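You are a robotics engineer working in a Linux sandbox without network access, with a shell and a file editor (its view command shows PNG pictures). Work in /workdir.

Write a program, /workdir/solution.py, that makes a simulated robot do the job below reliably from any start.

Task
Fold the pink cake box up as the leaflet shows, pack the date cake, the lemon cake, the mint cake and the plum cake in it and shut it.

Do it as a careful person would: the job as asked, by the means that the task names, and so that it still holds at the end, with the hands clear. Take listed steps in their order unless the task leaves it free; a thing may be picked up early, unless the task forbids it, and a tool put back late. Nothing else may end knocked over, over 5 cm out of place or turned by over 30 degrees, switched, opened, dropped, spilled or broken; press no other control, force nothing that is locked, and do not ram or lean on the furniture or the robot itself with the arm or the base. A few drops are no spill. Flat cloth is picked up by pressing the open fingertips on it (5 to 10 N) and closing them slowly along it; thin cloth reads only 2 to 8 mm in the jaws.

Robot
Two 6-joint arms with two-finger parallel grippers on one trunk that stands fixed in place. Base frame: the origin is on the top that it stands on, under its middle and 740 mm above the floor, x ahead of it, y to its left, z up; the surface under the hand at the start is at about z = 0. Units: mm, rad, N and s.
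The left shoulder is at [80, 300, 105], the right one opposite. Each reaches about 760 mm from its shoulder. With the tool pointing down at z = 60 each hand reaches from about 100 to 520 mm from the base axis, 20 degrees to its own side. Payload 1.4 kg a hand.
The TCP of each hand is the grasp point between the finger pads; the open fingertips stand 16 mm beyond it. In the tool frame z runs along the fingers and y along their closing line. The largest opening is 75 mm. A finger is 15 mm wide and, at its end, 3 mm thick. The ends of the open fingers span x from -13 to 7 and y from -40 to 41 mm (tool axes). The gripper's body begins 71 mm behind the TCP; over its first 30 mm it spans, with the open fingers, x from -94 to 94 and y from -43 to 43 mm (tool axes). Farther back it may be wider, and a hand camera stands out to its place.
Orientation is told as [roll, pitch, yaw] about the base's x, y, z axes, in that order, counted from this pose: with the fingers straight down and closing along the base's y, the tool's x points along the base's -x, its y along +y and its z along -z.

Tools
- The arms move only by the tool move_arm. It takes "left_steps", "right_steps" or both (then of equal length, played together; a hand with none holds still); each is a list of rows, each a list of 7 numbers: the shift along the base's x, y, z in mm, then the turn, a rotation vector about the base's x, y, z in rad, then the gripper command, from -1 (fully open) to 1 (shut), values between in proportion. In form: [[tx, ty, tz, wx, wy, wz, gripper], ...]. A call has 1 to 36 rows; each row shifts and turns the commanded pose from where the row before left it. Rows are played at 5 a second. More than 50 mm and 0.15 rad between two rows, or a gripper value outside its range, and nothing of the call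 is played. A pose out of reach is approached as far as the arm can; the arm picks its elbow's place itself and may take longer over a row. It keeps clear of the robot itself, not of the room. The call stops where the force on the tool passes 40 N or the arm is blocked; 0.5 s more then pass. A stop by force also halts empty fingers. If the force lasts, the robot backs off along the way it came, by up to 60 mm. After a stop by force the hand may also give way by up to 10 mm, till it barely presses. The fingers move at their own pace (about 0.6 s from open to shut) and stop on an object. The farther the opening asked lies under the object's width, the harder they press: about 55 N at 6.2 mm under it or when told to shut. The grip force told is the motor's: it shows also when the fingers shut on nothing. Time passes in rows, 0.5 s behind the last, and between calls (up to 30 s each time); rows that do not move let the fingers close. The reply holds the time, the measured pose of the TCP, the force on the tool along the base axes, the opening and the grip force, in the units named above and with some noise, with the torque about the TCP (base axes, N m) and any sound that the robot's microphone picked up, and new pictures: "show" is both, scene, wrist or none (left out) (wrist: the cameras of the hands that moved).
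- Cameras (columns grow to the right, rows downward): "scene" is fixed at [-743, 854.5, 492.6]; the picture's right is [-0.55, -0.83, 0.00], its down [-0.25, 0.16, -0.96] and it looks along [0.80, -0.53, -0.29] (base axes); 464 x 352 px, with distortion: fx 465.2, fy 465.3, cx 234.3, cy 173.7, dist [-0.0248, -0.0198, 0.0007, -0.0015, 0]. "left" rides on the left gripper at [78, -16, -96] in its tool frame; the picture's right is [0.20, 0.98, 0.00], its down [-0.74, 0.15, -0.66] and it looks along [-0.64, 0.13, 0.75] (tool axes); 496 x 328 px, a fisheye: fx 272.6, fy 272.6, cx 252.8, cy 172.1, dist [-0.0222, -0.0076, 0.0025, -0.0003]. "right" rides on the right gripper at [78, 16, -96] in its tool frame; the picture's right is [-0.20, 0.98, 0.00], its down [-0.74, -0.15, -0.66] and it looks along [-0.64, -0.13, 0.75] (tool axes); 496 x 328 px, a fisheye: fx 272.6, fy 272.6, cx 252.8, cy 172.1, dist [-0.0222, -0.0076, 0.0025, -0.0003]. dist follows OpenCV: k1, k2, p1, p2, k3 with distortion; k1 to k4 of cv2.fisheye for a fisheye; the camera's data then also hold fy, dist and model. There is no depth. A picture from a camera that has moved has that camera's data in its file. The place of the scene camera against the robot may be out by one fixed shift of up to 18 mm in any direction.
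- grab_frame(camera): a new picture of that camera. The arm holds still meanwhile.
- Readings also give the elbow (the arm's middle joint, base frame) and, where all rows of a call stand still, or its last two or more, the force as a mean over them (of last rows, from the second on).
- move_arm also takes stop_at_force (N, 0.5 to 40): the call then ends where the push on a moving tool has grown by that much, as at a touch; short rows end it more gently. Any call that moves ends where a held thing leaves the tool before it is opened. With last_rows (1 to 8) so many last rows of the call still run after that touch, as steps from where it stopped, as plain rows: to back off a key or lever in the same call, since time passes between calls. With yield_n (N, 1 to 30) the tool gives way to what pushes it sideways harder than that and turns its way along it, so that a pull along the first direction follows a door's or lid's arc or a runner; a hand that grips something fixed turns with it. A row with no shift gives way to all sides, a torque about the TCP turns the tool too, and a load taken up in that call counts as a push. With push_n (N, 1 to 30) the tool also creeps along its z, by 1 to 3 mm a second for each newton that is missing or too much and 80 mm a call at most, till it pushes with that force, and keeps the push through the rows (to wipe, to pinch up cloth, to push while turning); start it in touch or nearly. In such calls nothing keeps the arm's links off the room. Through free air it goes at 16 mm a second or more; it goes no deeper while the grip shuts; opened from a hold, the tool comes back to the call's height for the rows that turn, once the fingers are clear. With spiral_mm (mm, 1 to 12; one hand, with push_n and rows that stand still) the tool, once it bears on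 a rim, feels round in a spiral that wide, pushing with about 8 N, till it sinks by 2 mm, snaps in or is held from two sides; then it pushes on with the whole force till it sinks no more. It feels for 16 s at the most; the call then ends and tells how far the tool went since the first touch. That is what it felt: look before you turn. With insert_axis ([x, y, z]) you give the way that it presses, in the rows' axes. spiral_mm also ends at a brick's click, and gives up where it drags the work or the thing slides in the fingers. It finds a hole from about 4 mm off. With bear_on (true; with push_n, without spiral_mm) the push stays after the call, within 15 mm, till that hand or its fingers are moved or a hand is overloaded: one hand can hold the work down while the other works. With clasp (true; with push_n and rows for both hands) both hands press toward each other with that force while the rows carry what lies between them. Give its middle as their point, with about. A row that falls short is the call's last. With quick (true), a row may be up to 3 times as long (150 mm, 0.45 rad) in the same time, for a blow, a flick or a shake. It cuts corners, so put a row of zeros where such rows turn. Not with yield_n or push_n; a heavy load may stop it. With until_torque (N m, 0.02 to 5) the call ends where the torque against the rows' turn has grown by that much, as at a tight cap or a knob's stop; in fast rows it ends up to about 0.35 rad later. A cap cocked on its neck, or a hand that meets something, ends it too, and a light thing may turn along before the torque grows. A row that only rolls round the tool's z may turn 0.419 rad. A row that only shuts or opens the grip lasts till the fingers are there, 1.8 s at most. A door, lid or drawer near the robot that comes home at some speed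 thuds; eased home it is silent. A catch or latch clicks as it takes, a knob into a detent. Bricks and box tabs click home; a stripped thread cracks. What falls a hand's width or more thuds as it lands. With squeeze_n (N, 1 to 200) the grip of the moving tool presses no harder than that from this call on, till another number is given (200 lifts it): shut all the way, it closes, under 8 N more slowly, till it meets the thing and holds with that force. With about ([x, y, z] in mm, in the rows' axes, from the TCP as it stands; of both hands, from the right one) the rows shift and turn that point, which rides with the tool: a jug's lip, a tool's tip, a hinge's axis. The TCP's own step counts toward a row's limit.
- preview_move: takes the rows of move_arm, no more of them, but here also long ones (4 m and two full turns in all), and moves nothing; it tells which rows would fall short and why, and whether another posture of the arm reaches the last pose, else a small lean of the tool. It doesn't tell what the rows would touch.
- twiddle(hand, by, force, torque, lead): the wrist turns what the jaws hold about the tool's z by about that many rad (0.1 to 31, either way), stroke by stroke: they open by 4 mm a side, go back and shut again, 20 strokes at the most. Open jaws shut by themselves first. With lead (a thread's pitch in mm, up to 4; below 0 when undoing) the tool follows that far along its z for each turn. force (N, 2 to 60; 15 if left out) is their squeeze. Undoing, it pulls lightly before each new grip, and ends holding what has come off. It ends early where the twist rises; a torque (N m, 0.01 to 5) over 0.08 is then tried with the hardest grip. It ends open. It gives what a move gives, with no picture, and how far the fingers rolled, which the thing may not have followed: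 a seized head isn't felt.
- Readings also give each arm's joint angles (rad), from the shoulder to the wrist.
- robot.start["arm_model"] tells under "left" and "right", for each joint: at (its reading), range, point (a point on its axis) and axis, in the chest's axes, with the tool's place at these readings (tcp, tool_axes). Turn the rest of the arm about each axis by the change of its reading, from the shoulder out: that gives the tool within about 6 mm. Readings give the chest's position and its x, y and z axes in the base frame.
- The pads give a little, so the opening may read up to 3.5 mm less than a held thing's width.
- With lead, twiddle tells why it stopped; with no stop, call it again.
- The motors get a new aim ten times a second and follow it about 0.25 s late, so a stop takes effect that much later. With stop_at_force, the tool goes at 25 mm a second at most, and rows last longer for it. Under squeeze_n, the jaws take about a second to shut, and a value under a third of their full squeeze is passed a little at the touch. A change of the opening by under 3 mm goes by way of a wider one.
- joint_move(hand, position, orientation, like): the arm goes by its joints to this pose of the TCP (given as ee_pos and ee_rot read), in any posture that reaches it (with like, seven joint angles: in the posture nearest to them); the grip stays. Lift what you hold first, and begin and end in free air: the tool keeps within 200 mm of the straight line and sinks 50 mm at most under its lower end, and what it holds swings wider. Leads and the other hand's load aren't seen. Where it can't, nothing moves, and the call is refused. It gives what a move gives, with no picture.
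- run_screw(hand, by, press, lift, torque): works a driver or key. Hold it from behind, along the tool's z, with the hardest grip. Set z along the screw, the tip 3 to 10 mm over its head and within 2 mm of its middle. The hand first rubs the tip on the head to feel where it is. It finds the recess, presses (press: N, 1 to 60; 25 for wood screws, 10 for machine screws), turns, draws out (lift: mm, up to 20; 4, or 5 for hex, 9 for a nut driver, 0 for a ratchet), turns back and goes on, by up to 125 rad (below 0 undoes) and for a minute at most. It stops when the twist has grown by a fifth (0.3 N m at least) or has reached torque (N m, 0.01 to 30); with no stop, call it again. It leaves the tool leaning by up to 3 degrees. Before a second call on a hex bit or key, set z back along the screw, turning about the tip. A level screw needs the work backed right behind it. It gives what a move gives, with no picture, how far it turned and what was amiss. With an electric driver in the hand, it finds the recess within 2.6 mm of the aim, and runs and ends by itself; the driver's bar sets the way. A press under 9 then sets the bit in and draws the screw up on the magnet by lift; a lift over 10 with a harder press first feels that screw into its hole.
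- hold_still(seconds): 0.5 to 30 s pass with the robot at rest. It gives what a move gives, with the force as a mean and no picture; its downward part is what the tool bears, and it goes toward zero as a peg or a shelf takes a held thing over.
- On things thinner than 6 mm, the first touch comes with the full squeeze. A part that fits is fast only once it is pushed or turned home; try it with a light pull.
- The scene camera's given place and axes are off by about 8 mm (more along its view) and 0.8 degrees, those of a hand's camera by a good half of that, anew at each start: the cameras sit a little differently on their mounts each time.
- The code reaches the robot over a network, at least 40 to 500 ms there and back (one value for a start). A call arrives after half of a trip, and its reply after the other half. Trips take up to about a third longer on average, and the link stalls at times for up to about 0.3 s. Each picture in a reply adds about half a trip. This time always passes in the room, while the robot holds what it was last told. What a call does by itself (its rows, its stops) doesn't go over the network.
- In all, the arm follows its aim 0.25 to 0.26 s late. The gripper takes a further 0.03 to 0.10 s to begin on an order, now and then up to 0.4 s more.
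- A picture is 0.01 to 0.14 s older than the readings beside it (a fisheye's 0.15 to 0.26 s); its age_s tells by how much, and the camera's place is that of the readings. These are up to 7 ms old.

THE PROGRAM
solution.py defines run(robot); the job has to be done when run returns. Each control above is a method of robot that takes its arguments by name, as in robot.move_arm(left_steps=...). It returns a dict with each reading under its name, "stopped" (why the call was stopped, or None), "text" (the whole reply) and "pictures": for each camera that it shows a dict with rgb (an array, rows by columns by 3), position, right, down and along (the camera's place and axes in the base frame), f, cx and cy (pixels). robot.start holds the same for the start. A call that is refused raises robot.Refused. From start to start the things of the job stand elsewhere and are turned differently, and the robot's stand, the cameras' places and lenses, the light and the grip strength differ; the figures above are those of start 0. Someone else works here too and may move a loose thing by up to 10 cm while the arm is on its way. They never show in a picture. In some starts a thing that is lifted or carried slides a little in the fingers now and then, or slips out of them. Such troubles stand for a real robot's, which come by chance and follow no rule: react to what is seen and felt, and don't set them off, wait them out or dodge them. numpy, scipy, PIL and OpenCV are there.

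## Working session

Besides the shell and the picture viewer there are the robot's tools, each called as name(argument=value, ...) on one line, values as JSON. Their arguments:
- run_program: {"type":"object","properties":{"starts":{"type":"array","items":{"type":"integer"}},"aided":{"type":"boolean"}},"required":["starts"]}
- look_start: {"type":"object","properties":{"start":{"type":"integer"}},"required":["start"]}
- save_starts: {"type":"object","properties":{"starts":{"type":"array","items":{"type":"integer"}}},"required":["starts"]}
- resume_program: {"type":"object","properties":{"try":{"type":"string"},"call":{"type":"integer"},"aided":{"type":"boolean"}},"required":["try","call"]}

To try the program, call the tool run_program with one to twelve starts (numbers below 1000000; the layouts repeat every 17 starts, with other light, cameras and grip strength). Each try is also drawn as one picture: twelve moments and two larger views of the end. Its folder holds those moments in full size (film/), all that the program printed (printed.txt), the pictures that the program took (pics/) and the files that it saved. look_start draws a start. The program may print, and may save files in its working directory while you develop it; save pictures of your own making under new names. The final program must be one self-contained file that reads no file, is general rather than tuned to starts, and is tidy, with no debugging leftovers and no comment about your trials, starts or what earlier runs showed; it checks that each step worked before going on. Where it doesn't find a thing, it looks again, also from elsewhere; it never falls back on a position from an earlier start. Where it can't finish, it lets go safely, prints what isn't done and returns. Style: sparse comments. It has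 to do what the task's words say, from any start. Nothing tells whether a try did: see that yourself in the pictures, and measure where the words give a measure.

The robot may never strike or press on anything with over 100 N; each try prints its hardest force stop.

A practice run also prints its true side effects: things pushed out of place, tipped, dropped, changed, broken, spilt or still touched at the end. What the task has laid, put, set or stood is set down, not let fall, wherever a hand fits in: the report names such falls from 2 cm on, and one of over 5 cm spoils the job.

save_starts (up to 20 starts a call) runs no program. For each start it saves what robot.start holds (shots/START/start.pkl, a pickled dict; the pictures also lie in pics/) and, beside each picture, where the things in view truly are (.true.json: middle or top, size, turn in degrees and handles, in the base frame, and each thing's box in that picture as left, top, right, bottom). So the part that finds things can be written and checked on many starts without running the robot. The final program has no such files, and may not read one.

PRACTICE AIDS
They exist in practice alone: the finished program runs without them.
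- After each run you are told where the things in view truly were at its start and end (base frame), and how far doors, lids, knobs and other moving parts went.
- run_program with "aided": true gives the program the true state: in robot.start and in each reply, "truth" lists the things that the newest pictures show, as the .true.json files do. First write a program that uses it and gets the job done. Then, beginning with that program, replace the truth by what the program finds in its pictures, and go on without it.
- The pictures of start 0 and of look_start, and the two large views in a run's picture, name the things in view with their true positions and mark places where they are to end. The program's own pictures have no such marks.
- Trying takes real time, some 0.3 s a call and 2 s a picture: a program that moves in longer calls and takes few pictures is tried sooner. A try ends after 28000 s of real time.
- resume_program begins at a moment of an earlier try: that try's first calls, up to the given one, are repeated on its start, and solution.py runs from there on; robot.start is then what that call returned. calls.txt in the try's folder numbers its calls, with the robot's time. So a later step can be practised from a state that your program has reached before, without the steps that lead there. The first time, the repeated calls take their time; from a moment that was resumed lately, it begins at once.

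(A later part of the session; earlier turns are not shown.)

```bash
cd /workdir && cat src/hands.py src/plan.py
```

```text
class Hands:
    """Both arms at the table: getting about, holding the box down and sliding it to where a task can be done."""

    def __init__(self, robot):
        self.robot, self.rng, self.belief = robot, np.random.default_rng(0), Belief()
        self.arms = {side: Arm(robot, side, self.belief) for side in SIGN}
        for side, arm in self.arms.items():
            arm.other = self.arms[OTHER[side]]
        self.room = self.holding = None
        self.setbacks = 0

    @property
    def B(self):
        return self.belief.box(self.belief.x)[0]

    @property
    def angles(self):
        return self.belief.box(self.belief.x)[1]

    def sight(self, arm, q, view=None):
        balls = np.vstack([np.c_[spheres(arm.other.side, arm.other.q, arm.other.opening), RADII], STAND_BALLS])
        balls[:, :3] = apply(inv(forward(arm.side, q + self.belief.offsets(arm.side))[0] @ arm.seat), balls[:, :3])
        return Sight(view or arm.view, arm.side, q, arm.seat, arm.opening, balls)

    def snap(self, arm):
        time.sleep(0.5)
        arm.view = View(self.robot.grab_frame(camera=arm.side)['pictures'][arm.side])
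        return self.sight(arm, arm.bent(arm.view.T @ inv(arm.mount)))

    def outlooks(self, arm, target, heights=(65, 190)):
        """Free postures in which the hand's camera sees the target past the fingers, the nearest first."""
        spots = self.rng.uniform((-280, -280, heights[0]), (280, 280, heights[1]), (150, 40, 3)) + target * (1, 1, 0)
        T = np.concatenate([pointing(arm.side, p, *self.rng.uniform((-20, -30, -105), (45, 30, 105))) for p in spots])
        q, reach = inverse(arm.side, T)
        C = T @ arm.seat
        u, v = arm.view.pixels(dot(np.swapaxes(C[:, :3, :3], 1, 2), (target - C[:, :3, 3])[:, None])).T
        q = q[(reach > 0.1) & (np.abs(u / arm.view.w - 0.5) < 0.3) & (np.abs(v / arm.view.h - 0.25) < 0.13)]
        q = q[self.clearance(arm.side, q, arm.opening) > 25]
        return q[np.argsort(norm((q - arm.q) * JOINT_SWEEP))]

    def look_at(self, arm, target):
        """Brings a camera over a point, with no panel in between."""
        q = self.outlooks(arm, target)[:150]
        if not len(q):
            raise Trouble(f'the {arm.side} hand finds no place to look from')
        rays = (forward(arm.side, q)[0] @ arm.seat)[:, :3, 3] - target
        line = apply(inv(self.B), target + np.linspace(0.1, 1, 25)[:, None, None] * rays)
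        hidden = from_panels(line, self.angles, raised_panels(self.angles)).min(0) < 12
        cost = 500 * hidden + 2 * norm(rays[:, :2]) + norm(rays) + norm((q - arm.q) * JOINT_SWEEP) / 3
        self.travel(arm, q[cost.argmin()], WIDE)

    def see(self, arm, *names):
        """Looks until the box's place and the named creases are known; returns whether the hand had to move for it."""
        for attempt in range(6):
            sight = self.snap(arm)
            if self.belief.update(sight) < FOUND:
                self.belief.stir(min(6 * 2.5 ** attempt, 40), creases=3 * attempt)
                if attempt:
                    places = seeds(self.B[:3, 3], 140, 20, heading(self.B) / DEG + np.arange(-36, 37, 12))
                    self.belief.suspect(locate('box', [sight], self.belief, places, (15, 15, 0, 0.1))[0])
            elif self.belief.haze(sight, names) < 1 + attempt / 3:
                self.belief.suspects.clear()
                return attempt > 0
            name = max(names, key=self.belief.doubt, default='base')
            postures = self.outlooks(arm, apply(self.B @ panel_frames(self.angles)[name], vec(*np.mean(PANELS[name][3], 0), 0)))[:30]
            if len(postures):
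                cost = [self.belief.promise(self.sight(arm, q - self.belief.offsets(arm.side)), names) for q in postures]
                self.travel(arm, postures[np.argmin(cost + norm((postures - arm.q) * JOINT_SWEEP) / 1500)], arm.at['opening'])
        raise Trouble('the box is not seen plainly')

    def gaps(self, side, q, opening, avoid=None):
        P, other = spheres(side, q, opening), self.arms[OTHER[side]]
        P[..., :FINGERS, 2] -= 10 * self.arms[side].laden
        avoid = spheres(other.side, other.q, other.opening)[None] if avoid is None else avoid
        box = (from_panels(apply(inv(self.B), P), self.angles, raised_panels(self.angles)) - RADII).min(-1)
        tucked = norm((P[..., :-10, :] - FOOT[side])[..., :2]).min(-1) - 20
        return np.stack([*self.room.gaps(P), np.minimum(box + 5, 99), tucked, *(between_arms(P, a) for a in avoid)], -1)

    def clearance(self, side, q, opening, avoid=None):
        return self.gaps(side, q, opening, avoid).min(-1)

    def travel(self, arm, q, opening):
        for attempt in range(4):
            route, lack = find_route(lambda q: self.gaps(arm.side, q, max(opening, arm.opening)), arm.q, q, self.rng)
            try:
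                if lack < 6 + 3 * attempt:
                    return arm.swing(route, opening)
            except Barred:
                arm.regain()
        raise Trouble(f'the {arm.side} arm finds no free route')

    def approach(self, arm, way):
        w = way.points[0]
        q = inverse(arm.side, tool_pose(w))[0]
        if norm((q - arm.q) * JOINT_SWEEP) > 20:
            self.travel(arm, q, 0 if w['shut'] else w['opening'])

    def park(self, arm, avoid=None):
        spots = [FOOT[arm.side] + (r * np.cos(az), r * np.sin(az), z) for az in np.arange(-2.2, 2.3, 0.2) for r in (170, 240, 330) for z in (-15, 30)]
        q, reach = inverse(arm.side, np.concatenate([pointing(arm.side, np.array(spots), 10, 0, roll) for roll in (0, 80, -80)]))
        q = q[reach > 0.05]
        worth = 20 * np.minimum(self.clearance(arm.side, q, arm.opening, avoid), 45) - norm((q - arm.q) * JOINT_SWEEP)
        self.travel(arm, q[worth.argmax()], arm.at['opening'])

    def clear_for(self, side, way):
        """Takes the other arm out of the way."""
        arm = self.arms[OTHER[side]]
        q = np.vstack([inverse(side, way.keys().poses())[0], self.arms[side].q])
        avoid = spheres(side, np.vstack([q, (q[0] + q[-1]) / 2]), WIDE)
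        if min(between_arms(spheres(arm.side, arm.q, arm.opening), a) for a in avoid) < 40:
            self.park(arm, avoid)

    def retreat(self, arm, opening, height=63):
        """Takes the load off a hand and draws it up, slanting away from whatever is near."""
        tip, start = arm.tip(arm.at['finger']), Way(points=[arm.at])
        slants = [vec(0, 0, 0)] + [r * arc(a)[0][[1, 2, 0]] for r in (20, 45) for a in range(0, 360, 45)]
        ways = [start[:].to(force=0.7 * arm.at['force'] * Z).to().to(opening=opening, shut=False).to(tip + slant + max(height - tip[2], 10) * Z, speed=30)[1:] for slant in slants]
        q, reach = inverse(arm.side, np.array([way.poses()[-1] for way in ways]))
        worth = np.minimum(np.minimum(self.clearance(arm.side, q, opening), 200 * reach), 25) - norm(np.array(slants)) / 5
        for k in np.argsort(-worth)[:4]:
            try:
                return arm.follow(ways[k])
            except Trouble:
                ways = [way[-1:] for way in ways]

    def insist(self, arm, way, **options):
        """Follows a way to its end, although card that yields in the jaws counts as lost and stops both arms."""
        press = Way(points=[arm.other.at])
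        for _ in range(8):
            try:
                return arm.follow(way, **options)
            except Slip:
                way = arm.rest
                if self.holding:
                    arm.other.follow(press)

    def let_go(self):
        if self.holding:
            arm, self.holding = self.holding, None
            self.retreat(arm, 0)

    def hold(self, arm, T, press):
        tip = apply(T, TIP)
        way = Way(T[:3, :3]).to(tip + 60 * Z).to(tip + 8 * Z).to(tip, -2 * Z).to(force=press * Z).to(force=self.B[:3, :3] @ press)
        self.clear_for(arm.side, way)
        self.approach(arm, way)
        self.holding = arm
        try:
            arm.follow(way)
        except Barred:
            if arm.force[2] > 0.8 * press[2]:
                raise

    def arrange(self, task):
        """A plan for the task; the box is first slid to another place if it cannot be done where it lies."""
        self.let_go()
        for way in task.ways:
            way.cost += self.rng.uniform(0, 2 * min(self.setbacks, 4))
        for attempt in range(5):
            plan = plan_at(self.room, self.B, task)
            if plan.score >= 9 - 3 * attempt:
                return plan
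            better = plan_elsewhere(self.room, self.B, task, self.rng, self.angles)
            if better.score > plan.score + 3:
                move = plan_slide(self.room, self.B, better.B, self.angles)
                arm = self.arms[move.side]
                self.clear_for(arm.side, move.way)
                self.approach(arm, move.way)
                arm.follow(move.way)
                self.belief.stir(9, move.B, 2)
                self.see(arm)
            elif plan.way:
                return plan
        raise Trouble('no place was found where both hands reach the box')

    def begin(self, task):
        """Brings both hands into place for a task; returns the working arm and the style of its way."""
        for _ in range(4):
            plan = self.arrange(task)
            arm, way = self.arms[plan.side], plan.way.placed(self.B)
            if plan.hold is None:
                self.clear_for(plan.side, way)
            else:
                self.hold(arm.other, plan.hold, task.press)
            self.approach(arm, way)
            self.belief.stir(3)
            if self.see(arm):
                self.approach(arm, plan.way.placed(self.B))
            if norm(apply(self.B, task.points) - apply(plan.B, task.points)).max() < 18:
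                return arm, plan.way.style
        raise Trouble('the box does not stay in place')


class Task:
    """A piece of work on the box: ways for the working hand to choose from, and spots where the other may hold it down."""

    def __init__(self, ways, states, spots=None, press=(0, 0, -12), spot_costs=0.0):
        self.ways, self.states, self.spots, self.press, self.spot_costs = ways, states, spots, vec(*press), spot_costs
        self.holds, self.sides, self.keep_free = None, SIGN, []
        self.points = np.unique(np.vstack([rim_points(angles) for angles in states]), axis=0)

    def room_at(self, room, B):
        p = apply(B, self.points[self.points[:, 2] > 20])
        return np.min([room.for_box(B, self.points), *(norm(p - ball[:3]).min(-1) - ball[3] for ball in self.keep_free)], 0)


def ease(room, side, T, openings, forces, at_cakes=False):
    """How well (mm) an arm gets through rows of poses while it exerts the forces; its spheres, as they stand and as commanded."""
    q, reach = inverse(side, T)
    margin, P = 200 * reach.min(-1), np.zeros(T.shape[:-2] + (2, len(RADII), 3))
    ok = margin > 0
    if ok.any():
        q, T = q[ok], T[ok]
        tips = T[..., :3, 3] + T[..., :3, :3] @ TIP
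        J = jacobian(side, q, tips)[..., :3]
        bend = dot(J, np.broadcast_to(forces, ok.shape + tips.shape[1:])[ok][..., None, :]) / STIFFNESS
        real, commanded = spheres(side, q, openings), spheres(side, q + (1 + UNREAD_GIVE) * bend - room.belief.offsets(side), openings)
        P[ok] = np.stack([real, commanded], -3)
        spare = np.minimum(q + bend - Q_LO, Q_HI - q - bend).min(-1)
        margin[ok] = np.min([200 * reach[ok], 200 * spare + 15, 300 * (0.44 - np.hypot(bend[..., 1:4].sum(-1), bend[..., 4])),
                             3 * (98 - norm((J * bend[..., None]).sum(-2))), *room.gaps(real, True)[:-1 if at_cakes else None],
                             (from_body(commanded[..., :-10, :]) - RADII[:-10]).min(-1) - 3,
                             np.where(tips[..., 2] < 10, 25 - room.beyond(tips, room.table), np.inf)], (0, -1))
    return margin, P


def way_ease(room, side, B, way, at_cakes=False):
    keys = way.keys()
    forces = np.array([w['force'] for w in keys.points])
    return ease(room, side, B[..., None, :, :] @ keys.poses(), keys.openings(), forces @ np.swapaxes(B[..., :3, :3], -1, -2), at_cakes)


def pointing(side, p, tilt, sway=0, roll=0):
    """Tool poses with the fingertip at points p, tilted away from the arm's foot and swayed sideways (degrees)."""
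    out = p - FOOT[side]
    R = rot(-tilt * DEG * Y) @ rot(sway * DEG * X) @ rot(roll * DEG * Z) @ DOWN
    T = flat(p[..., 0], p[..., 1], np.arctan2(out[..., 1], out[..., 0])) @ pose(-R @ TIP, R)
    T[..., 2, 3] += p[..., 2]
    return T


HOLDS = [(tilt, sway, roll) for tilt in (14, 27, 38, 0, -12) for sway in (0, 20, -20) for roll in (0, 80, -80)]
ENOUGH = 25.0


def best_hold(room, side, B, task, other):
    """The best pose in which an arm holds the box down beside the other arm's spheres."""
    T = np.concatenate([pointing(side, apply(B, task.spots), *hold) for hold in HOLDS]) if task.holds is None else B @ task.holds
    above = pose(60 * Z) @ T
    margin, P = ease(room, side, np.stack([T, above], 1), 0, vec(B[:3, :3] @ task.press, 0 * Z))
    ok = margin > 0
    if not ok.any():
        return margin.max(), None
    T, P, lifted, margin = T[ok], P[ok, 0], P[ok, 1, 0], margin[ok]
    margin = np.min([margin, between_arms(P[:, None], other).min((-1, -2)), between_arms(lifted, other[0, 0])], 0)
    local = apply(inv(B), P[:, 0])
    if task.holds is not None:
        return margin.max(), T[margin.argmax()]
    for angles in task.states:
        margin = np.minimum(margin, (from_panels(local, angles, raised_panels(angles)) - RADII).min(-1) + 8)
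    awkward = np.concatenate([np.full(len(task.spots), ((tilt - 10) / 10) ** 2 + abs(sway) / 7 + abs(roll) / 50) + task.spot_costs
                              for tilt, sway, roll in HOLDS])[ok]
    best = np.argmax(np.minimum(margin, ENOUGH) - awkward)
    return margin[best], T[best]


def options(room, B, task):
    """For each place of the box, the scores of all (side, way) pairs."""
    clear = task.room_at(room, B) + 8
    scores = np.full((len(B), 2, len(task.ways)), -np.inf)
    for i, side in enumerate(SIGN):
        limit = clear
        if task.spots is not None:
            far = norm((apply(B, task.spots) - FOOT[OTHER[side]])[..., :2])
            limit = np.minimum(clear, np.minimum(610 - far, far - 140).max(-1))
        ok = (limit > 0) & (side in task.sides)
        for k, way in enumerate(task.ways):
            scores[ok, i, k] = np.minimum(np.minimum(way_ease(room, side, B[ok], way)[0], limit[ok]), ENOUGH) - way.cost
    return scores


class Plan:
    def __init__(self, score=-np.inf, B=None, side=None, way=None, hold=None):
        self.score, self.B, self.side, self.way, self.hold = score, B, side, way, hold


def plan_at(room, B, task, scores=None, floor=-10.0, tries=8):
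    scores = options(room, B[None], task)[0] if scores is None else scores
    best = Plan()
    for index in np.argsort(-scores, None)[:tries]:
        score, side, way = scores.flat[index], list(SIGN)[index // len(task.ways)], task.ways[index % len(task.ways)]
        if score <= max(best.score, floor, -way.cost):
            continue
        hold = None
        if task.spots is not None:
            margin, hold = best_hold(room, OTHER[side], B, task, way_ease(room, side, B[None], way)[1][0])
            score = min(score, margin - way.cost) if margin > 0 else -np.inf
        if score > best.score:
            best = Plan(score, B, side, way, hold)
    return best


def places_near(B, rng, turning, n=6000):
    """Other places for the box, the nearest first, and the effort to get there."""
    shift = rng.normal(size=(n, 3)) * (1, 1, 0.006 * turning) * rng.uniform(15, 130, (n, 1))
    effort = norm(shift[:, :2]) + 200 * np.abs(shift[:, 2])
    shift, pivot = shift[np.argsort(effort)], pose(-80 * X)
    return B @ pivot @ flat(*shift.T) @ inv(pivot), np.sort(effort)


def plan_elsewhere(room, B, task, rng, angles):
    places, effort = places_near(B, rng, max(angles['side+'], angles['side-']) > 55)
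    ok = task.room_at(room, places) > 0
    places, toll = places[ok], effort[ok] / 25
    best, worth = Plan(), -np.inf
    for i in range(0, len(places), 120):
        if worth > ENOUGH - 3 - toll[i] - i / 40:
            break
        scores = options(room, places[i:i + 120], task)
        hopes = scores.max((1, 2)) - toll[i:i + 120]
        for k in np.argsort(-hopes)[:5]:
            if hopes[k] > worth and plan_slide(room, B, places[i + k], angles).way:
                plan = plan_at(room, places[i + k], task, scores[k], worth + toll[i + k], 3)
                if plan.score - toll[i + k] > worth:
                    best, worth = plan, plan.score - toll[i + k]
    return best


def slide_path(B0, B1, spot):
    a, b, turn = apply(B0, spot), apply(B1, spot), wrap(heading(B1) - heading(B0))
    s = np.linspace(0, 1, int(norm(b - a) / 25 + abs(turn) / 0.12) + 2)
    return flat(*(a + s[:, None] * (b - a)).T[:2], heading(B0) + s * turn) @ pose(-spot * (1, 1, 0))


DRAG = 10.0


def drag_holds(B, side, angles):
    """Tool poses in the box's frame from which it can be slid: jaws on a raised side, or else fingertips on a flat panel."""
    grips = [pose(crease(name, along)[:3, 3] + 27 * Z, crease(name)[:3, :3] @ lean(t, flip, pitch)) @ pose(-TIP)
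             for name in ('side+', 'side-') if angles[name] > 55
             for along, (t, pitch), flip in product((0, -35, 35), ((4, 0), (4, -20), (4, 20), (4, -38)), (0, 1))]
    if grips:
        return np.array(grips), True
    spots = apply(B, [(x, y, CARD) for x in (40, 0, -40, -180, -216, -255) for y in (0, 35, -35)])
    return inv(B) @ np.concatenate([pointing(side, spots, tilt) for tilt in (14, 27, 0)]), False


def plan_slide(room, B0, B1, angles):
    """An arm and its way to slide the box from one place to another."""
    path, best = slide_path(B0, B1, -40 * X), Plan()
    clear = room.for_box(path, rim_points(angles))
    if clear.min() < min(clear[0], 4) - 2:
        return best
    for side in SIGN:
        local, gripped = drag_holds(path[len(path) // 2], side, angles)
        T = np.concatenate([path @ local[:, None], pose(60 * Z) @ path[[0, -1]] @ local[:, None]], 1)
        margin, P = ease(room, side, T, 50, -DRAG * Z * (not gripped))
        others = [name for name in raised_panels(angles) if not (gripped and ('side' in name or 'ear' in name and angles[name] < 20))]
        margin = np.minimum(margin, (from_panels(apply(inv(B0), P[:, 0, 0]), angles, others) - RADII).min(-1) + 4)
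        scores = np.minimum(margin, ENOUGH) - 10 * (1 + local[:, 2, 2])
        k = scores.argmax()
        if margin[k] > 3 and scores[k] > best.score:
            tips = T[k, :-2, :3, 3] + T[k, :-2, :3, :3] @ TIP
            way = Way(T[k, 0, :3, :3], 50).to(tips[0] + 60 * Z).to(tips[0] + 15 * Z)
            if gripped:
                way.to(tips[0], speed=10).to(opening=12).to(opening=3, shut=True).to().to()
                for tip, R in zip(tips, T[k, :, :3, :3]):
                    way.to(tip + 2 * Z, R=R, speed=12)
                way.to(tips[-1]).to().to(opening=50, shut=False).to()
            else:
                pull = 0.6 * DRAG * unit(tips[-1] - tips[0])
                way.to(tips[0], -DRAG * Z, speed=6)
                for tip, R in zip(tips[1:], T[k, 1:, :3, :3]):
                    way.to(tip, pull - DRAG * Z, R=R, speed=12)
                way.to(force=pull - DRAG * Z).to(force=-DRAG * Z).to()
            best = Plan(scores[k], B1, side, way.to(tips[-1] + 60 * Z, speed=30))
    return best


def find_route(gaps, start, goal, rng):
    """Postures that lead from start to goal in straight joint moves, as clear of things as can be."""
    def judge(routes):
        s = np.linspace(0, 1, 11)[:, None]
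        q = routes[:, :-1, None] + s * (routes[:, 1:, None] - routes[:, :-1, None])
        q = q.reshape(len(routes), -1, 6)
        away = [norm((q - end) * JOINT_SWEEP)[..., None] for end in (start, goal)]
        need = np.minimum(np.minimum(ends[0] + 0.12 * away[0], ends[1] + 0.12 * away[1]) - 3, ENOUGH)
        return np.maximum(need - gaps(q), 0).max((1, 2)), norm(np.diff(routes, axis=1) * JOINT_SWEEP).sum(-1)

    ends = gaps(np.array([start, goal]))
    best = np.linspace(start, goal, 5)
    lack = judge(best[None])[0][0]
    if lack <= 0:
        return [goal], 0
    for spread in 0.25, 0.6, 0.9, 0.4, 0.25, 0.15, 0.08, 0.05:
        noise = rng.normal(size=(70, 5, 6)) * rng.uniform(0, 1, (70, 5, 1)) + rng.normal(size=(70, 1, 6))
        noise[0] = noise[:, 0] = noise[:, -1] = 0
        routes = best + noise * spread * rng.uniform(0.2, 1, (70, 1, 1)) * (0.5, 0.8, 0.8, 0.8, 0.4, 0.5)
        routes[:, 1:-1] = np.clip(routes[:, 1:-1], ROUTE_LO, ROUTE_HI)
        lacks, lengths = judge(routes)
        k = np.argmin(60 * lacks + lengths)
        best, lack = routes[k], lacks[k]
    return list(best[1:]), lack


JOINT_SWEEP = vec(350, 350, 350, 220, 160, 70)
ROUTE_LO, ROUTE_HI = vec(-2.4, -0.9, 0.55, -0.6, 0.6, -2.0), vec(2.4, 1.6, 2.9, 1.5, 2.55, 2.0)
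```

```bash
cd /workdir && cat src/ways.py src/cakes.py src/survey.py
```

```text
SPRING, TORQUE = 2.6, 190.0
# name: width, middle along the crease, push on its edge (N)
FLAPS = {'side+': (48, 0, 14.5), 'side-': (48, 0, 14.5), 'front': (99, 0, 10), 'wing+': (38.5, -14, 14.5), 'wing-': (38.5, 14, 14.5), 'tuck': (40, 0, 14.5)}


def lean(t, flip, pitch=0):
    """In a crease's frame: the jaws close across the crease, the fingers point inward by t and toward the camera's side by pitch."""
    return rot(-t * DEG * X) @ rot(np.pi * flip * Z) @ rot(pitch * DEG * Y) @ DOWN


def arc(a):
    return vec(0, np.cos(a * DEG), np.sin(a * DEG)), vec(0, -np.sin(a * DEG), np.cos(a * DEG))


def corner_drop(pitch):
    return 5.4 * abs(np.sin(pitch * DEG))


def half_tip(R, direction):
    return np.abs(direction @ R) @ (5.4, 2, 0)


EDGE_TURNS = [(lean(t, flip, pitch), cost + (t != -7) * 2) for t, flip in product((-7, -2, -13), (0, 1))
              for pitch, cost in ((0, 0), (-15, 0), (-30, 2), (12, 1), (25, 5))]


def nudge_way(w, R, push):
    """The shut fingers come down on the table beside a flat panel; then their overhanging flank presses on its edge."""
    low = half_tip(R, Z) * Z
    down = Way(R).to((0, w + 15, 70)).to((0, w + 15, 20)).to((w + 14) * Y + low, -2 * Z, speed=6)
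    return down, down[-1:].to(w * Y + low, (0, -3, -2), speed=8).to((w + 3) * Y + low, (0, -push / 2, -2)).to(force=(0, -push, -2))[1:]


def pry_way(w, R, push):
    """Friction takes the edge up with the rising fingers until the push on it makes the crease give."""
    foot = vec(0, w + 3, half_tip(R, Z))
    if w > 60:
        way = Way(R).to(foot + 0.7 * w * Z, -push * Y, speed=3).to((0, 10, 0.75 * w), -3 * Y, speed=12).to(force=-3 * Y).to(force=-3 * Y)
    else:
        way = Way(R).to(foot + 0.4 * w * Z, -push * Y, speed=2.5).to(foot + 0.58 * w * Z, -push * Y, speed=1.5).to(force=-push * Y).to(force=-push * Y)
    return way.to((0, w, 0.7 * w), speed=30).to((0, w + 15, 70))


def sweep_way(w, R, start, top):
    """The shut fingers wedge under a raised panel, push it past upright and press it down, stage by stage; then they let it rise."""
    def behind(a, strain):
        out, up = arc(max(a, 85))
        p = w * arc(a)[0] - (13 + max(70 - a, 0) / 8) * out - (1.5 + half_tip(R, up)) * up + 1.5 * Z
        return np.maximum(p, (0, -w, 2 + half_tip(R, Z))), min(SPRING * strain, TORQUE) * w / 48 / (w - 13) * up

    first = behind(start, 0)[0] + 14 * Y
    stages, back = [Way(R).to(first * Y + (w + 20) * Z).to(first, speed=20), Way(R), Way(R)], Way(R)
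    for way, low, high in zip(stages, (start, 100, 50 + top / 2), (100, 50 + top / 2, top)):
        for a in np.linspace(low, high, int((high - low) / 14) + 2)[1:]:
            way.to(*behind(a, a - start), speed=10)
    for strain in 45, 30, 15, 0:
        back.to(*behind(top - 64 + strain, strain), speed=15)
    return stages, back.to((0, 24, w + 25), speed=30)


def spots_on(name, inset=16, step=24):
    corners = np.array(PANELS[name][3])
    low, high = corners.min(0) + inset, corners.max(0) - inset
    xs, ys = (np.linspace(a, b, int((b - a) / step) + 1) for a, b in zip(low, high))
    return np.array([(x, y, CARD) for x in xs for y in ys])


def flap_spots(name, asides):
    spots = np.array([(aside, -inward, CARD) for aside in asides for inward in (25, 45, 65, 85, 105)])
    return apply(crease(name, FLAPS[name][1]), spots), np.abs(spots[:, 0]) / 15


def pry_task(name, angles):
    w, middle, push = FLAPS[name]
    H = crease(name, middle)
    ways = [joined(*nudge_way(w, R, share * push), pry_way(w, R, share * push)).placed(H).offered((R, share * push), cost + 30 * (1 - share))
            for R, cost in EDGE_TURNS for share in (1, 0.85)]
    spots, costs = flap_spots(name, [0])
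    return Task(clear_ways(ways, angles, carried(name)), [dict(angles, **{name: 45})], spots, push * (0.45 * H[:3, 1] - 1.3 * Z), costs)


def sweep_task(name, angles, top):
    w, middle, _ = FLAPS[name]
    H = crease(name, middle)
    ways = []
    for t, pitch, roll in product((15, 30), (0, 20, -20), (0, 90, 180)):
        R = rot(-t * DEG * X) @ rot(pitch * DEG * Y) @ rot(roll * DEG * Z) @ DOWN
        ways.append(joined(*sweep_way(w, R, angles[name], top)[0]).placed(H).offered(R, abs(pitch) / 10 + (roll != 90) * (45 - t) / 10))
    spots, costs = flap_spots(name, range(-50, 51, 25))
    return Task(clear_ways(ways, angles, carried(name)), [dict(angles, **{name: a}) for a in (45, 90, top)], spots, 2 * H[:3, 1] - 14 * Z, costs)


def clear_ways(ways, angles, touched):
    """Those ways that keep the hand off the raised panels that it is not to touch."""
    names, kept = [name for name in raised_panels(angles) if name not in touched], []
    for way in ways:
        gap = (from_panels(hand_spheres(way.poses(), way.openings()), angles, names) - RADII[:-10]).min()
        if gap > -2:
            kept.append(way.offered(way.style, way.cost + max(8 - gap, 0)))
    return kept


def ear_way(name, flip, start, top):
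    """The jaws take an ear from above and turn it, which leaves its side upright; then they lead it back and let go."""
    def turn(way, first, last, upright=86):
        for a in np.linspace(first, last, int(abs(last - first) / 14) + 2):
            T = panel_frames({name: a, PANELS[name][0]: upright})[name] @ grip
            way.to(T[:3, 3], R=T[:3, :3], speed=10)
        return way

    (x, y), out = PANELS[name][1:3]
    grip = pose((x + 38 * out[0], np.sign(y) * 110, CARD / 2), frame(-np.sign(y) * Y, (1 - 2 * flip) * Z))
    there = turn(Way(None, 3).to(shut=True), start, top + 3)[1:]
    back = turn(there[-1:], top, max(top - 60, top / 2), 89)[1:]
    first = there.points[0]
    way = Way(first['R'], 56).to(first['p'] + 55 * Z).to(first['p'], speed=15).to(opening=3).to(shut=True).to().to().to()
    return joined(way, there), back.to(opening=30, shut=False).to().to(back.last['p'] + 55 * Z, speed=20)


EAR_BEND = {'f': 150, 'b': 160}


def ear_task(name, angles):
    now, goal = angles[name], EAR_BEND[name[0]]
    styles = [(flip, now + ahead, top) for flip, ahead, top in product((0, 1), (0, 10 + 12 * (now > 30)), (goal, 125, 100, 75, 50)) if top > 2 * now + 40 or top == goal]
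    ways = [joined(*ear_way(name, *style)).offered(style, (style[2] < goal) * (9 - style[2] / 30) + (style[1] - now) / 12) for style in styles]
    spots = np.vstack([spots_on(panel, 22, 30) for panel in ('base', 'lid', 'back', 'front', 'inner') if panel not in raised_panels(angles)])
    lever = norm(spots - vec(*PANELS[name][1], CARD))
    return Task(clear_ways(ways, angles, (name, 'side' + name[-1])), [angles, dict(angles, **{name: 140})], spots[lever > 100], -14 * Z)


def front_edge(front, bend):
    """The inner wall's edge in the front crease's frame."""
    return 1.5 * Z + 47.5 * arc(front)[0] + 7.5 * arc(front + min(bend, 95))[0] + 44 * arc(front + bend)[0]


def crimp_way(flip, pitch, front, depth=24):
    """The jaws draw the inner wall upright, take it and lead it outward, which breaks the crease of the wall's top."""
    def held(a, tilt, pull):
        p = front_edge(a, 90 + tilt - a) - depth * arc(90 + tilt)[0] + corner_drop(pitch) * Z
        return way.to(p, -pull * arc(a)[1] - 2 * max(pull, 0) * arc(a)[0], R=lean(-tilt, flip, pitch), speed=10)

    first = front_edge(front, 0) + 14 * Y - 18 * Z
    way = Way(lean(0, flip, pitch), 62, 1 - 2 * flip).to(first + 50 * Z).to(first, speed=20)
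    for a in range(int(front) + 10, 65, 15):
        way.to(front_edge(a, 14) - 20 * Z, -2 * Y, speed=12)
    held(76, 0, -3).to(force=-2 * Y, opening=3).to(force=-2 * Y, shut=True).to().to()
    for step in (62, 3, 3), (48, 6, 4), (34, 8, 5), (34, 8, 5), (34, 8, 5), (48, -6, 0):
        held(*step)
    return way.to().to(finger=0, opening=40, shut=False).to().to(way.last['p'] + 50 * Z, speed=25)


def roll_way(flip, pitch, front, bend, depth=24):
    """The inner finger leads the inner wall over and presses it down on the ears."""
    def behind(front, bend):
        out, up = arc(max(front + bend, 85))
        return np.maximum(front_edge(front, bend) - depth * out - 2 * up + 3 * Y + low, (0, -99, 6))

    low = corner_drop(pitch) * Z
    first = behind(front, bend) + 16 * Y
    way = Way(lean(15, flip, pitch), 50, 2 * flip - 1).to(first + 45 * Z).to(first, speed=20)
    for a in np.linspace(front, 86, 4)[1:]:
        way.to(behind(a, bend + 0.3 * (a - front)), -2 * Y, speed=12)
    for y, z, pull, press, opening, t in (-25, 61, -2, 2, 46, 12), (-24, 52, -1, 6, 38, 6), (-16, 50, 2, 8, 34, 4):
        way.to(vec(0, y, z) + low, (0, pull, -press), R=lean(t, flip, pitch), opening=opening, speed=6)
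    return way


def fork_way(flip, pitch):
    """The half open jaws go down over both walls as far as the floor."""
    way = Way(lean(0, flip, pitch), 30, 2 * flip - 1).to((0, -28, 53), (0, -2, -3), speed=6).to((0, -27, 46), -12 * Z)
    return way.to((0, -24, 8), -7 * Z, opening=27).to((0, -23, 6), -7 * Z)


def pinch_way(flip, pitch):
    """The jaws close the double wall; then, with a light grip, they stroke the tabs into their slots; then they press the ridge."""
    R, floor = lean(0, flip, pitch), vec(0, -4, 4 + corner_drop(pitch))
    close = Way(R, 27).to(floor + vec(0, -7, 11)).to().to(floor + 11 * Z, shut=True, opening=9, speed=4).to().to()
    stroke = close[-1:].to().to(floor, -14 * Z, speed=3).to(force=-14 * Z)
    leave = Way(R, 30).to(floor, -6 * Z).to(force=-3 * Z).to(floor + 75 * Z, speed=20)
    return close, stroke, leave


def seat_way(R, opening=0):
    top = vec(0, -5, 50)
    way = Way(R, opening).to(top + 35 * Z).to(top + 8 * Z).to(top, -4 * Z, speed=5)
    return way.to(force=-24 * Z).to(force=-24 * Z).to().to(top + 35 * Z, speed=20)


def seat_task(angles):
    turns = [(rot(t * DEG * X) @ rot(pitch * DEG * Y) @ rot(roll * DEG * Z) @ DOWN, (abs(t) + abs(pitch)) / 6) for t, pitch, roll in product((0, 12, -12), (0, 15, -15), (90, 270))]
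    return Task([seat_way(R).placed(crease('front')).offered(R, cost) for R, cost in turns], [angles])


def front_task(make, angles):
    H = crease('front')
    ways = [make(flip, pitch).placed(H).offered((flip, pitch), abs(pitch + 10) / 10)
            for flip in (0, 1) for pitch in (0, 15, 30, -15, -30)]
    spots = np.vstack([spots_on('base', 30, 22), spots_on('lid', 30, 30)])
    return Task(clear_ways(ways, angles, ('front', 'top', 'inner', 'fear+', 'fear-')), [angles, dict(angles, front=90, top=90, inner=0)],
                spots, 2 * X - 16 * Z, np.abs(spots[:, 1]) / 20 + np.clip(-spots[:, 0], 0, 90) / 15)


def wall_grip(name, along, t, flip, pitch):
    """The fingertips' pose when the jaws hold a raised wall from above."""
    return crease(name, along) @ pose((0, -4 * (name == 'front'), 25), lean(t, flip, pitch))


def tilt_way(grip, top):
    """The jaws take a wall and tilt the tray about the back wall's crease, which breaks it; then they set the tray down."""
    def turn(way, first, last):
        for a in np.linspace(first, last, 7):
            T = turn_about(vec(-86.5, 0, 1.5), -a * DEG * Y) @ grip
            way.to(T[:3, 3], R=rot(-min(a / 4, 3) * DEG * Y) @ T[:3, :3], speed=12)
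        return way

    tip = grip[:3, 3]
    there = turn(Way(grip[:3, :3], 50).to(tip + 55 * Z).to(tip, speed=12).to(opening=12).to(shut=True).to().to().to(), 0, top)
    return there, turn(there[-1:], top, 0).to().to(opening=50, shut=False).to().to(tip + 55 * Z, speed=20)


def tilt_task(angles):
    places = ('front', 0), ('side+', -35), ('side-', 35)
    styles = [(wall_grip(*place, 0, flip, pitch), top) for place, flip, pitch, top in product(places, (0, 1), (0, 20, -20), (62, 50))]
    ways = [joined(*tilt_way(*style)).offered(style, (62 - style[1]) / 3) for style in styles]
    return Task(ways, [angles])


def push_way(style, lid, first, last, force=0.0):
    """The shut fingers go along behind the lid while its angle and the back wall's together go from first to last."""
    (bearing, tilts, roll), way = style, Way()
    for total in np.linspace(first, last, int(abs(last - first) / 10) + 2):
        F = panel_frames({'back': min(total - lid, 90), 'lid': max(total - 90, lid)})['lid']
        R = rot(bearing * DEG * Z) @ rot(-np.interp(total, (45, 160), tilts) * DEG * Y) @ rot(roll * DEG * Z) @ DOWN
        p = apply(F, vec(np.interp(total, (115, 160), (-268, -220)), np.interp(total, (40, 90), (-45, -15)) * np.sin(bearing * DEG), 0))
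        sunk = half_tip(R, F[:3, 2]) + 35 * max(0.1 - R[:, 2] @ F[:3, 2], 0)
        way.to(p - sunk * F[:3, 2], force * F[:3, 2], R=R, speed=15)
    return way


def reach_behind(style, angles, last):
    way = push_way(style, angles['lid'], angles['back'] + angles['lid'] - 6, last, 0.8)
    first = way.points[0]
    return joined(Way(first['R']).to(first['p'] - 60 * first['R'][:, 2]), way)


def raise_way(style, angles):
    back = push_way(style, angles['lid'], 120, 45)
    return reach_behind(style, angles, 120), back.to(back.last['p'] - 40 * back.last['R'][:, 2])


PUSHES = list(product((0, 30, -30, 55, -55, 80, -80), ((70, 45), (65, 20), (40, 15)), (0, 90, -90)))


def raise_task(angles):
    ways = [joined(*raise_way(style, angles)).offered(style, abs(style[0]) / 25) for style in PUSHES]
    spots = spots_on('base', 30, 22)
    return Task(ways, [angles, dict(angles, back=60), dict(angles, back=90), dict(angles, back=90, lid=30)], spots[spots[:, 0] < 50], -12 * Z)


def guide_way(R, lid, tuck):
    """The fingertips push the tuck flap in above the front wall and go down with it."""
    def against(lid, angle):
        F = panel_frames({'back': 90, 'lid': lid, 'tuck': angle})['tuck']
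        return apply(F, vec(-322, -15 * R[1, 2], -half_tip(R, F[:3, 2]))), (angle > tuck) * (10 + SPRING * (angle - tuck)) / 25 * F[:3, 2]

    first = against(lid, tuck)[0]
    return Way(R).to(first + 40 * X).to(first + 8 * X).to(*against(lid, 102), speed=4).to(*against(80, 102))


def shut_task(angles):
    ways = [reach_behind(style, angles, 180).to(force=-8 * Z).offered(style, abs(style[0]) / 25) for style in PUSHES]
    task = Task(ways, [angles, dict(angles, back=90)], vec(70, 0, 60)[None], -3 * X)
    turns = [rot(t * DEG * Y) @ rot(pitch * DEG * X) @ rot(roll * DEG * Z) @ DOWN
             for (t, roll), pitch in product(((18, 0), (28, 0), (30, 90), (30, -90), (42, 90), (42, -90)), (0, 25, -25, 45, -45))]
    task.holds = np.array([pose((68 + half_tip(R, X), -15 * R[1, 2], 57 + half_tip(R, Z)), R) @ pose(-TIP) for R in turns])
    return task


SLOTS = np.array([pose((sx * (33 + dx) - 2, sy * (33 + dy), CARD)) for sx, sy, dx, dy in product((1, -1), (1, -1), (0, 7), (0, 7))])
TILTS = vec(0, 12, 22, 30, 36, 41, 46, 50)
GRASPS = np.array([[flat(0, 0, k * np.pi / 2) @ pose((np.interp(tilt, (0, 36, 50), (0, 5, 0)), 0, np.interp(tilt, (0, 36, 50), (7, 10, 13))), rot(-tilt * DEG * Y) @ DOWN) @ pose(-TIP)
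                    for k in range(4)] for tilt in TILTS])
LIFT = 66 * Z


def nearer_side(p):
    return min(SIGN, key=lambda side: norm(p - FOOT[side]))


def turned_like(C, model):
    """The one of a cake's four like poses that is turned most like the model."""
    return C @ flat(0, 0, np.round((heading(model) - heading(C)) / (np.pi / 2)) * np.pi / 2)


def best_grasps(room, side, places, others):
    """For each place of a cake and each tilt: how easy the best grasp is, and the tool's pose in it."""
    B, angles = room.belief.box(room.belief.x)
    T = places[:, None, None] @ GRASPS
    margin, P = ease(room, side, np.stack([T, pose(LIFT) @ T], -3), 56, 0 * Z, True)
    ok = margin > 0
    P = P[ok][..., 0, :, :]
    gaps = np.min([from_panels(apply(inv(B), P), angles, raised_panels(angles)), from_cakes(P, others), room.from_board(P)], 0) - RADII
    gaps[..., :FINGERS] += 14
    margin[ok] = np.minimum(np.minimum(margin[ok], gaps.min((-1, -2))), ENOUGH)
    return margin.max(-1), np.take_along_axis(T, margin.argmax(-1)[..., None, None, None], 2)[:, :, 0]


def free_spots(room, side, others):
    """Places on the table where an arm can set a cake down for a new grasp."""
    B, angles = room.belief.box(room.belief.x)
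    spots = np.array([flat(*FOOT[side][:2], az) @ pose(r * X) for r in range(280, 601, 25) for az in np.arange(-1.6, 1.6, 25 / r)])
    p = spots[:, :3, 3]
    gaps = [from_panels(apply(inv(B), p), angles, PANELS) - 10, from_cakes(p, others), room.from_board(p), from_body(p),
            from_leaflet(p, room.leaflet), 25 - room.beyond(p, room.table)]
    return spots[np.min(gaps, 0) > 50]


def plan_carry(room, side, C, places, others, worth):
    """Score, arm, place and the two tool poses with which a cake is best carried to one of the places."""
    if not len(places):
        return -np.inf,
    (here, picks), (there, drops) = (best_grasps(room, side, spots, others) for spots in (C[None], places))
    margin = np.minimum(here, there)
    scores = np.where(margin > 2, np.minimum(margin, 18) - TILTS / 10 + worth[:, None], -np.inf)
    k, tilt = np.unravel_index(scores.argmax(), scores.shape)
    return scores[k, tilt], side, places[k], picks[0, tilt], drops[k, tilt]


def plan_packing(room, C, others):
    """How a cake gets into the box, or else to a place from where it can; None if it cannot be picked up."""
    slots = room.belief.box(room.belief.x)[0] @ SLOTS
    gap = from_cakes(slots[:, :3, 3], others) - CAKE[0]
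    slots, worth = slots[gap > 4], (2 * np.minimum(gap, 10) - np.abs(SLOTS[:, :2, 3] + (2, 0)).sum(-1) + 66)[gap > 4]
    plans = [plan_carry(room, side, C, slots, others, worth) for side in SIGN]
    if max(plan[0] for plan in plans) < 4 and len(slots):
        ends = {side: best_grasps(room, side, slots, others)[0].max(0) for side in SIGN}
        for side in SIGN:
            spots = free_spots(room, side, [C, *others])
            onward = np.max([np.minimum(best_grasps(room, taker, spots, others)[0], ends[taker]).max(-1) for taker in SIGN], 0)
            worth = np.minimum(onward, 20) - 30 - norm(spots[:, :3, 3] - C[:3, 3]) / 100
            plans.append(plan_carry(room, side, C, spots[onward > 6], others, worth[onward > 6]))
    score, *plan = max(plans, key=lambda plan: plan[0])
    return plan if score > -np.inf else None


def pack_task(room, angles):
    """The box has to lie where an arm reaches all its corners, and not in the way to the cakes."""
    side = nearer_side(room.board[:3, 3])
    ways = []
    for tilt, grasps in zip(TILTS[:3], GRASPS):
        for grasp in grasps:
            way = Way(grasp[:3, :3], 60)
            for slot, lift in product(SLOTS[::4], (0, LIFT)):
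                way.to(apply(slot @ grasp, TIP) + lift)
            ways.append(way.offered(tilt))
    task = Task(clear_ways(ways, angles, set(PANELS) - set(carried('lid'))), [angles])
    task.sides = side,
    for C in room.cakes.values():
        q, reach = inverse(side, np.array([pointing(side, apply(C, 10 * Z), tilt) for tilt in range(10, 75, 4)]))
        task.keep_free += list(np.c_[spheres(side, q[np.argmax(reach > 0.08)], WIDE), RADII + 15][FINGERS:])
    return task


def plan_pull(room, C, others):
    """An arm and its way to draw a far cake nearer with the fingertips on its top."""
    side = nearer_side(C[:3, 3])
    top, home = apply(C, CAKE * Z), unit((FOOT[side] - C[:3, 3]) * (1, 1, 0))
    goal = apply(room.board, np.clip(apply(inv(room.board), top + 105 * home), -55, 55))
    best = Plan()
    for tilt, roll in product((40, 50, 58, 64, 70), (0, 40, -40, 80, -80)):
        first, last = (pointing(side, p - 3 * home + 3 * Z, tilt, 0, roll) for p in (top, goal))
        way = Way(first[:3, :3]).to(apply(first, TIP) + 45 * Z).to(apply(first, TIP), speed=8).to(force=-5 * Z).to(force=-5 * Z)
        way.to(apply(last, TIP), 2 * home - 5 * Z, R=last[:3, :3]).to(force=-5 * Z).to().to(apply(last, TIP) + 45 * Z, speed=20)
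        margin, P = way_ease(room, side, np.eye(4)[None], way, True)
        score = min(margin[0], 18, (from_cakes(P[0, :, 0], others) - RADII)[:, FINGERS:].min()) - tilt / 10 - abs(roll) / 40
        if score > best.score:
            best = Plan(score, C, side, way.offered((tilt, roll)))
    return best


LOOKOUT = vec(0, 0, 0.97, 1.5, np.pi / 2, 0)
# turn of the arm toward the other one, roll of the hand
LOOKS = [((0, 1.75), (0, 0), (0.87, 0), (0.87, -1.75), (0.25, -1.75)), ((0.55, -0.9), (0.45, 0), (0.6, 1.75), (0.25, 0.9))]


def find_blank(sights, belief):
    def fit(B):
        trial = Belief()
        trial.stir(0, B)
        return np.mean([trial.update(sights[k]) for k in np.argsort(-shares)[:2]]), B

    B, shares = locate('box', sights, belief, seeds(200 * X, 560, 40, range(0, 360, 12)), (20, 20, 0, 0.1))
    share, B = max(fit(B), fit(B @ flat(-151.5, 0, np.pi)), key=lambda pair: pair[0])
    if share < 0.7:
        raise Trouble('the box was not found')
    belief.stir(0, B)
    counts = np.array([len(belief.slopes(sight, belief.x)[1]) for sight in sights])
    for k in np.argsort(-counts)[:sum(counts > 40)]:
        belief.update(sights[k])


def find_things(sights, belief, things=None):
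    things = dict(things or {name: locate(name, sights, belief, seeds(300 * X, 750, step, turns), (15, 15, 0, 0.1))[0]
                             for name, step, turns in (('leaflet', 30, range(0, 360, 10)), ('board', 20, range(0, 90, 15)))})
    for name in 'leaflet', 'board':
        places = seeds(things[name][:3, 3], 260, 10, heading(things[name]) / DEG + vec(-4, 0, 4))
        things[name], shares = locate(name, sights, belief, places, (8, 8, 0, 0.04))
        if shares.sum() < 0.4:
            raise Trouble(f'the {name} was not found')
    for name in FLAVOURS:
        things[name] = locate(name, sights, belief, seeds(apply(things['board'], BOARD * Z), 100, 10, (0, 45)), (6, 6, 0, 0.3))[0]
    return things


class Survey(Hands):
    def survey(self):
        """Looks round from above all that stands on the table, then at the box from near, which also tells each arm's errors."""
        hands = np.vstack([arm.tip() + 40 * CORNERS for arm in self.arms.values()])
        lookouts, sights = {arm: np.r_[arm.q[0], LOOKOUT[1:]] for arm in self.arms.values()}, []
        for arm, q in lookouts.items():
            arm.swing([q], WIDE)
        for looks in LOOKS:
            for arm, q in lookouts.items():
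                shots = []
                for turn, roll in looks:
                    arm.swing([q + (turn, 0, 0, 0, 0, roll)], WIDE)
                    shots.append(self.snap(arm))
                arm.seat = camera_seat([shot.view for shot in shots], arm.mount)
                sights += [self.sight(arm, shot.q, shot.view) for shot in shots]
            try:
                find_blank(sights, self.belief)
                things = find_things(sights, self.belief)
                break
            except Trouble:
                if looks is LOOKS[-1]:
                    raise
        self.room = Room(things, self.belief, hands)
        for arm in self.arms.values():
            for x in 60, -150:
                with suppress(Trouble):
                    self.look_at(arm, apply(self.B, x * X))
                    sights.append(self.snap(arm))
                    self.belief.update(sights[-1])
        self.room = Room(find_things(sights, self.belief, things), self.belief, hands)
```

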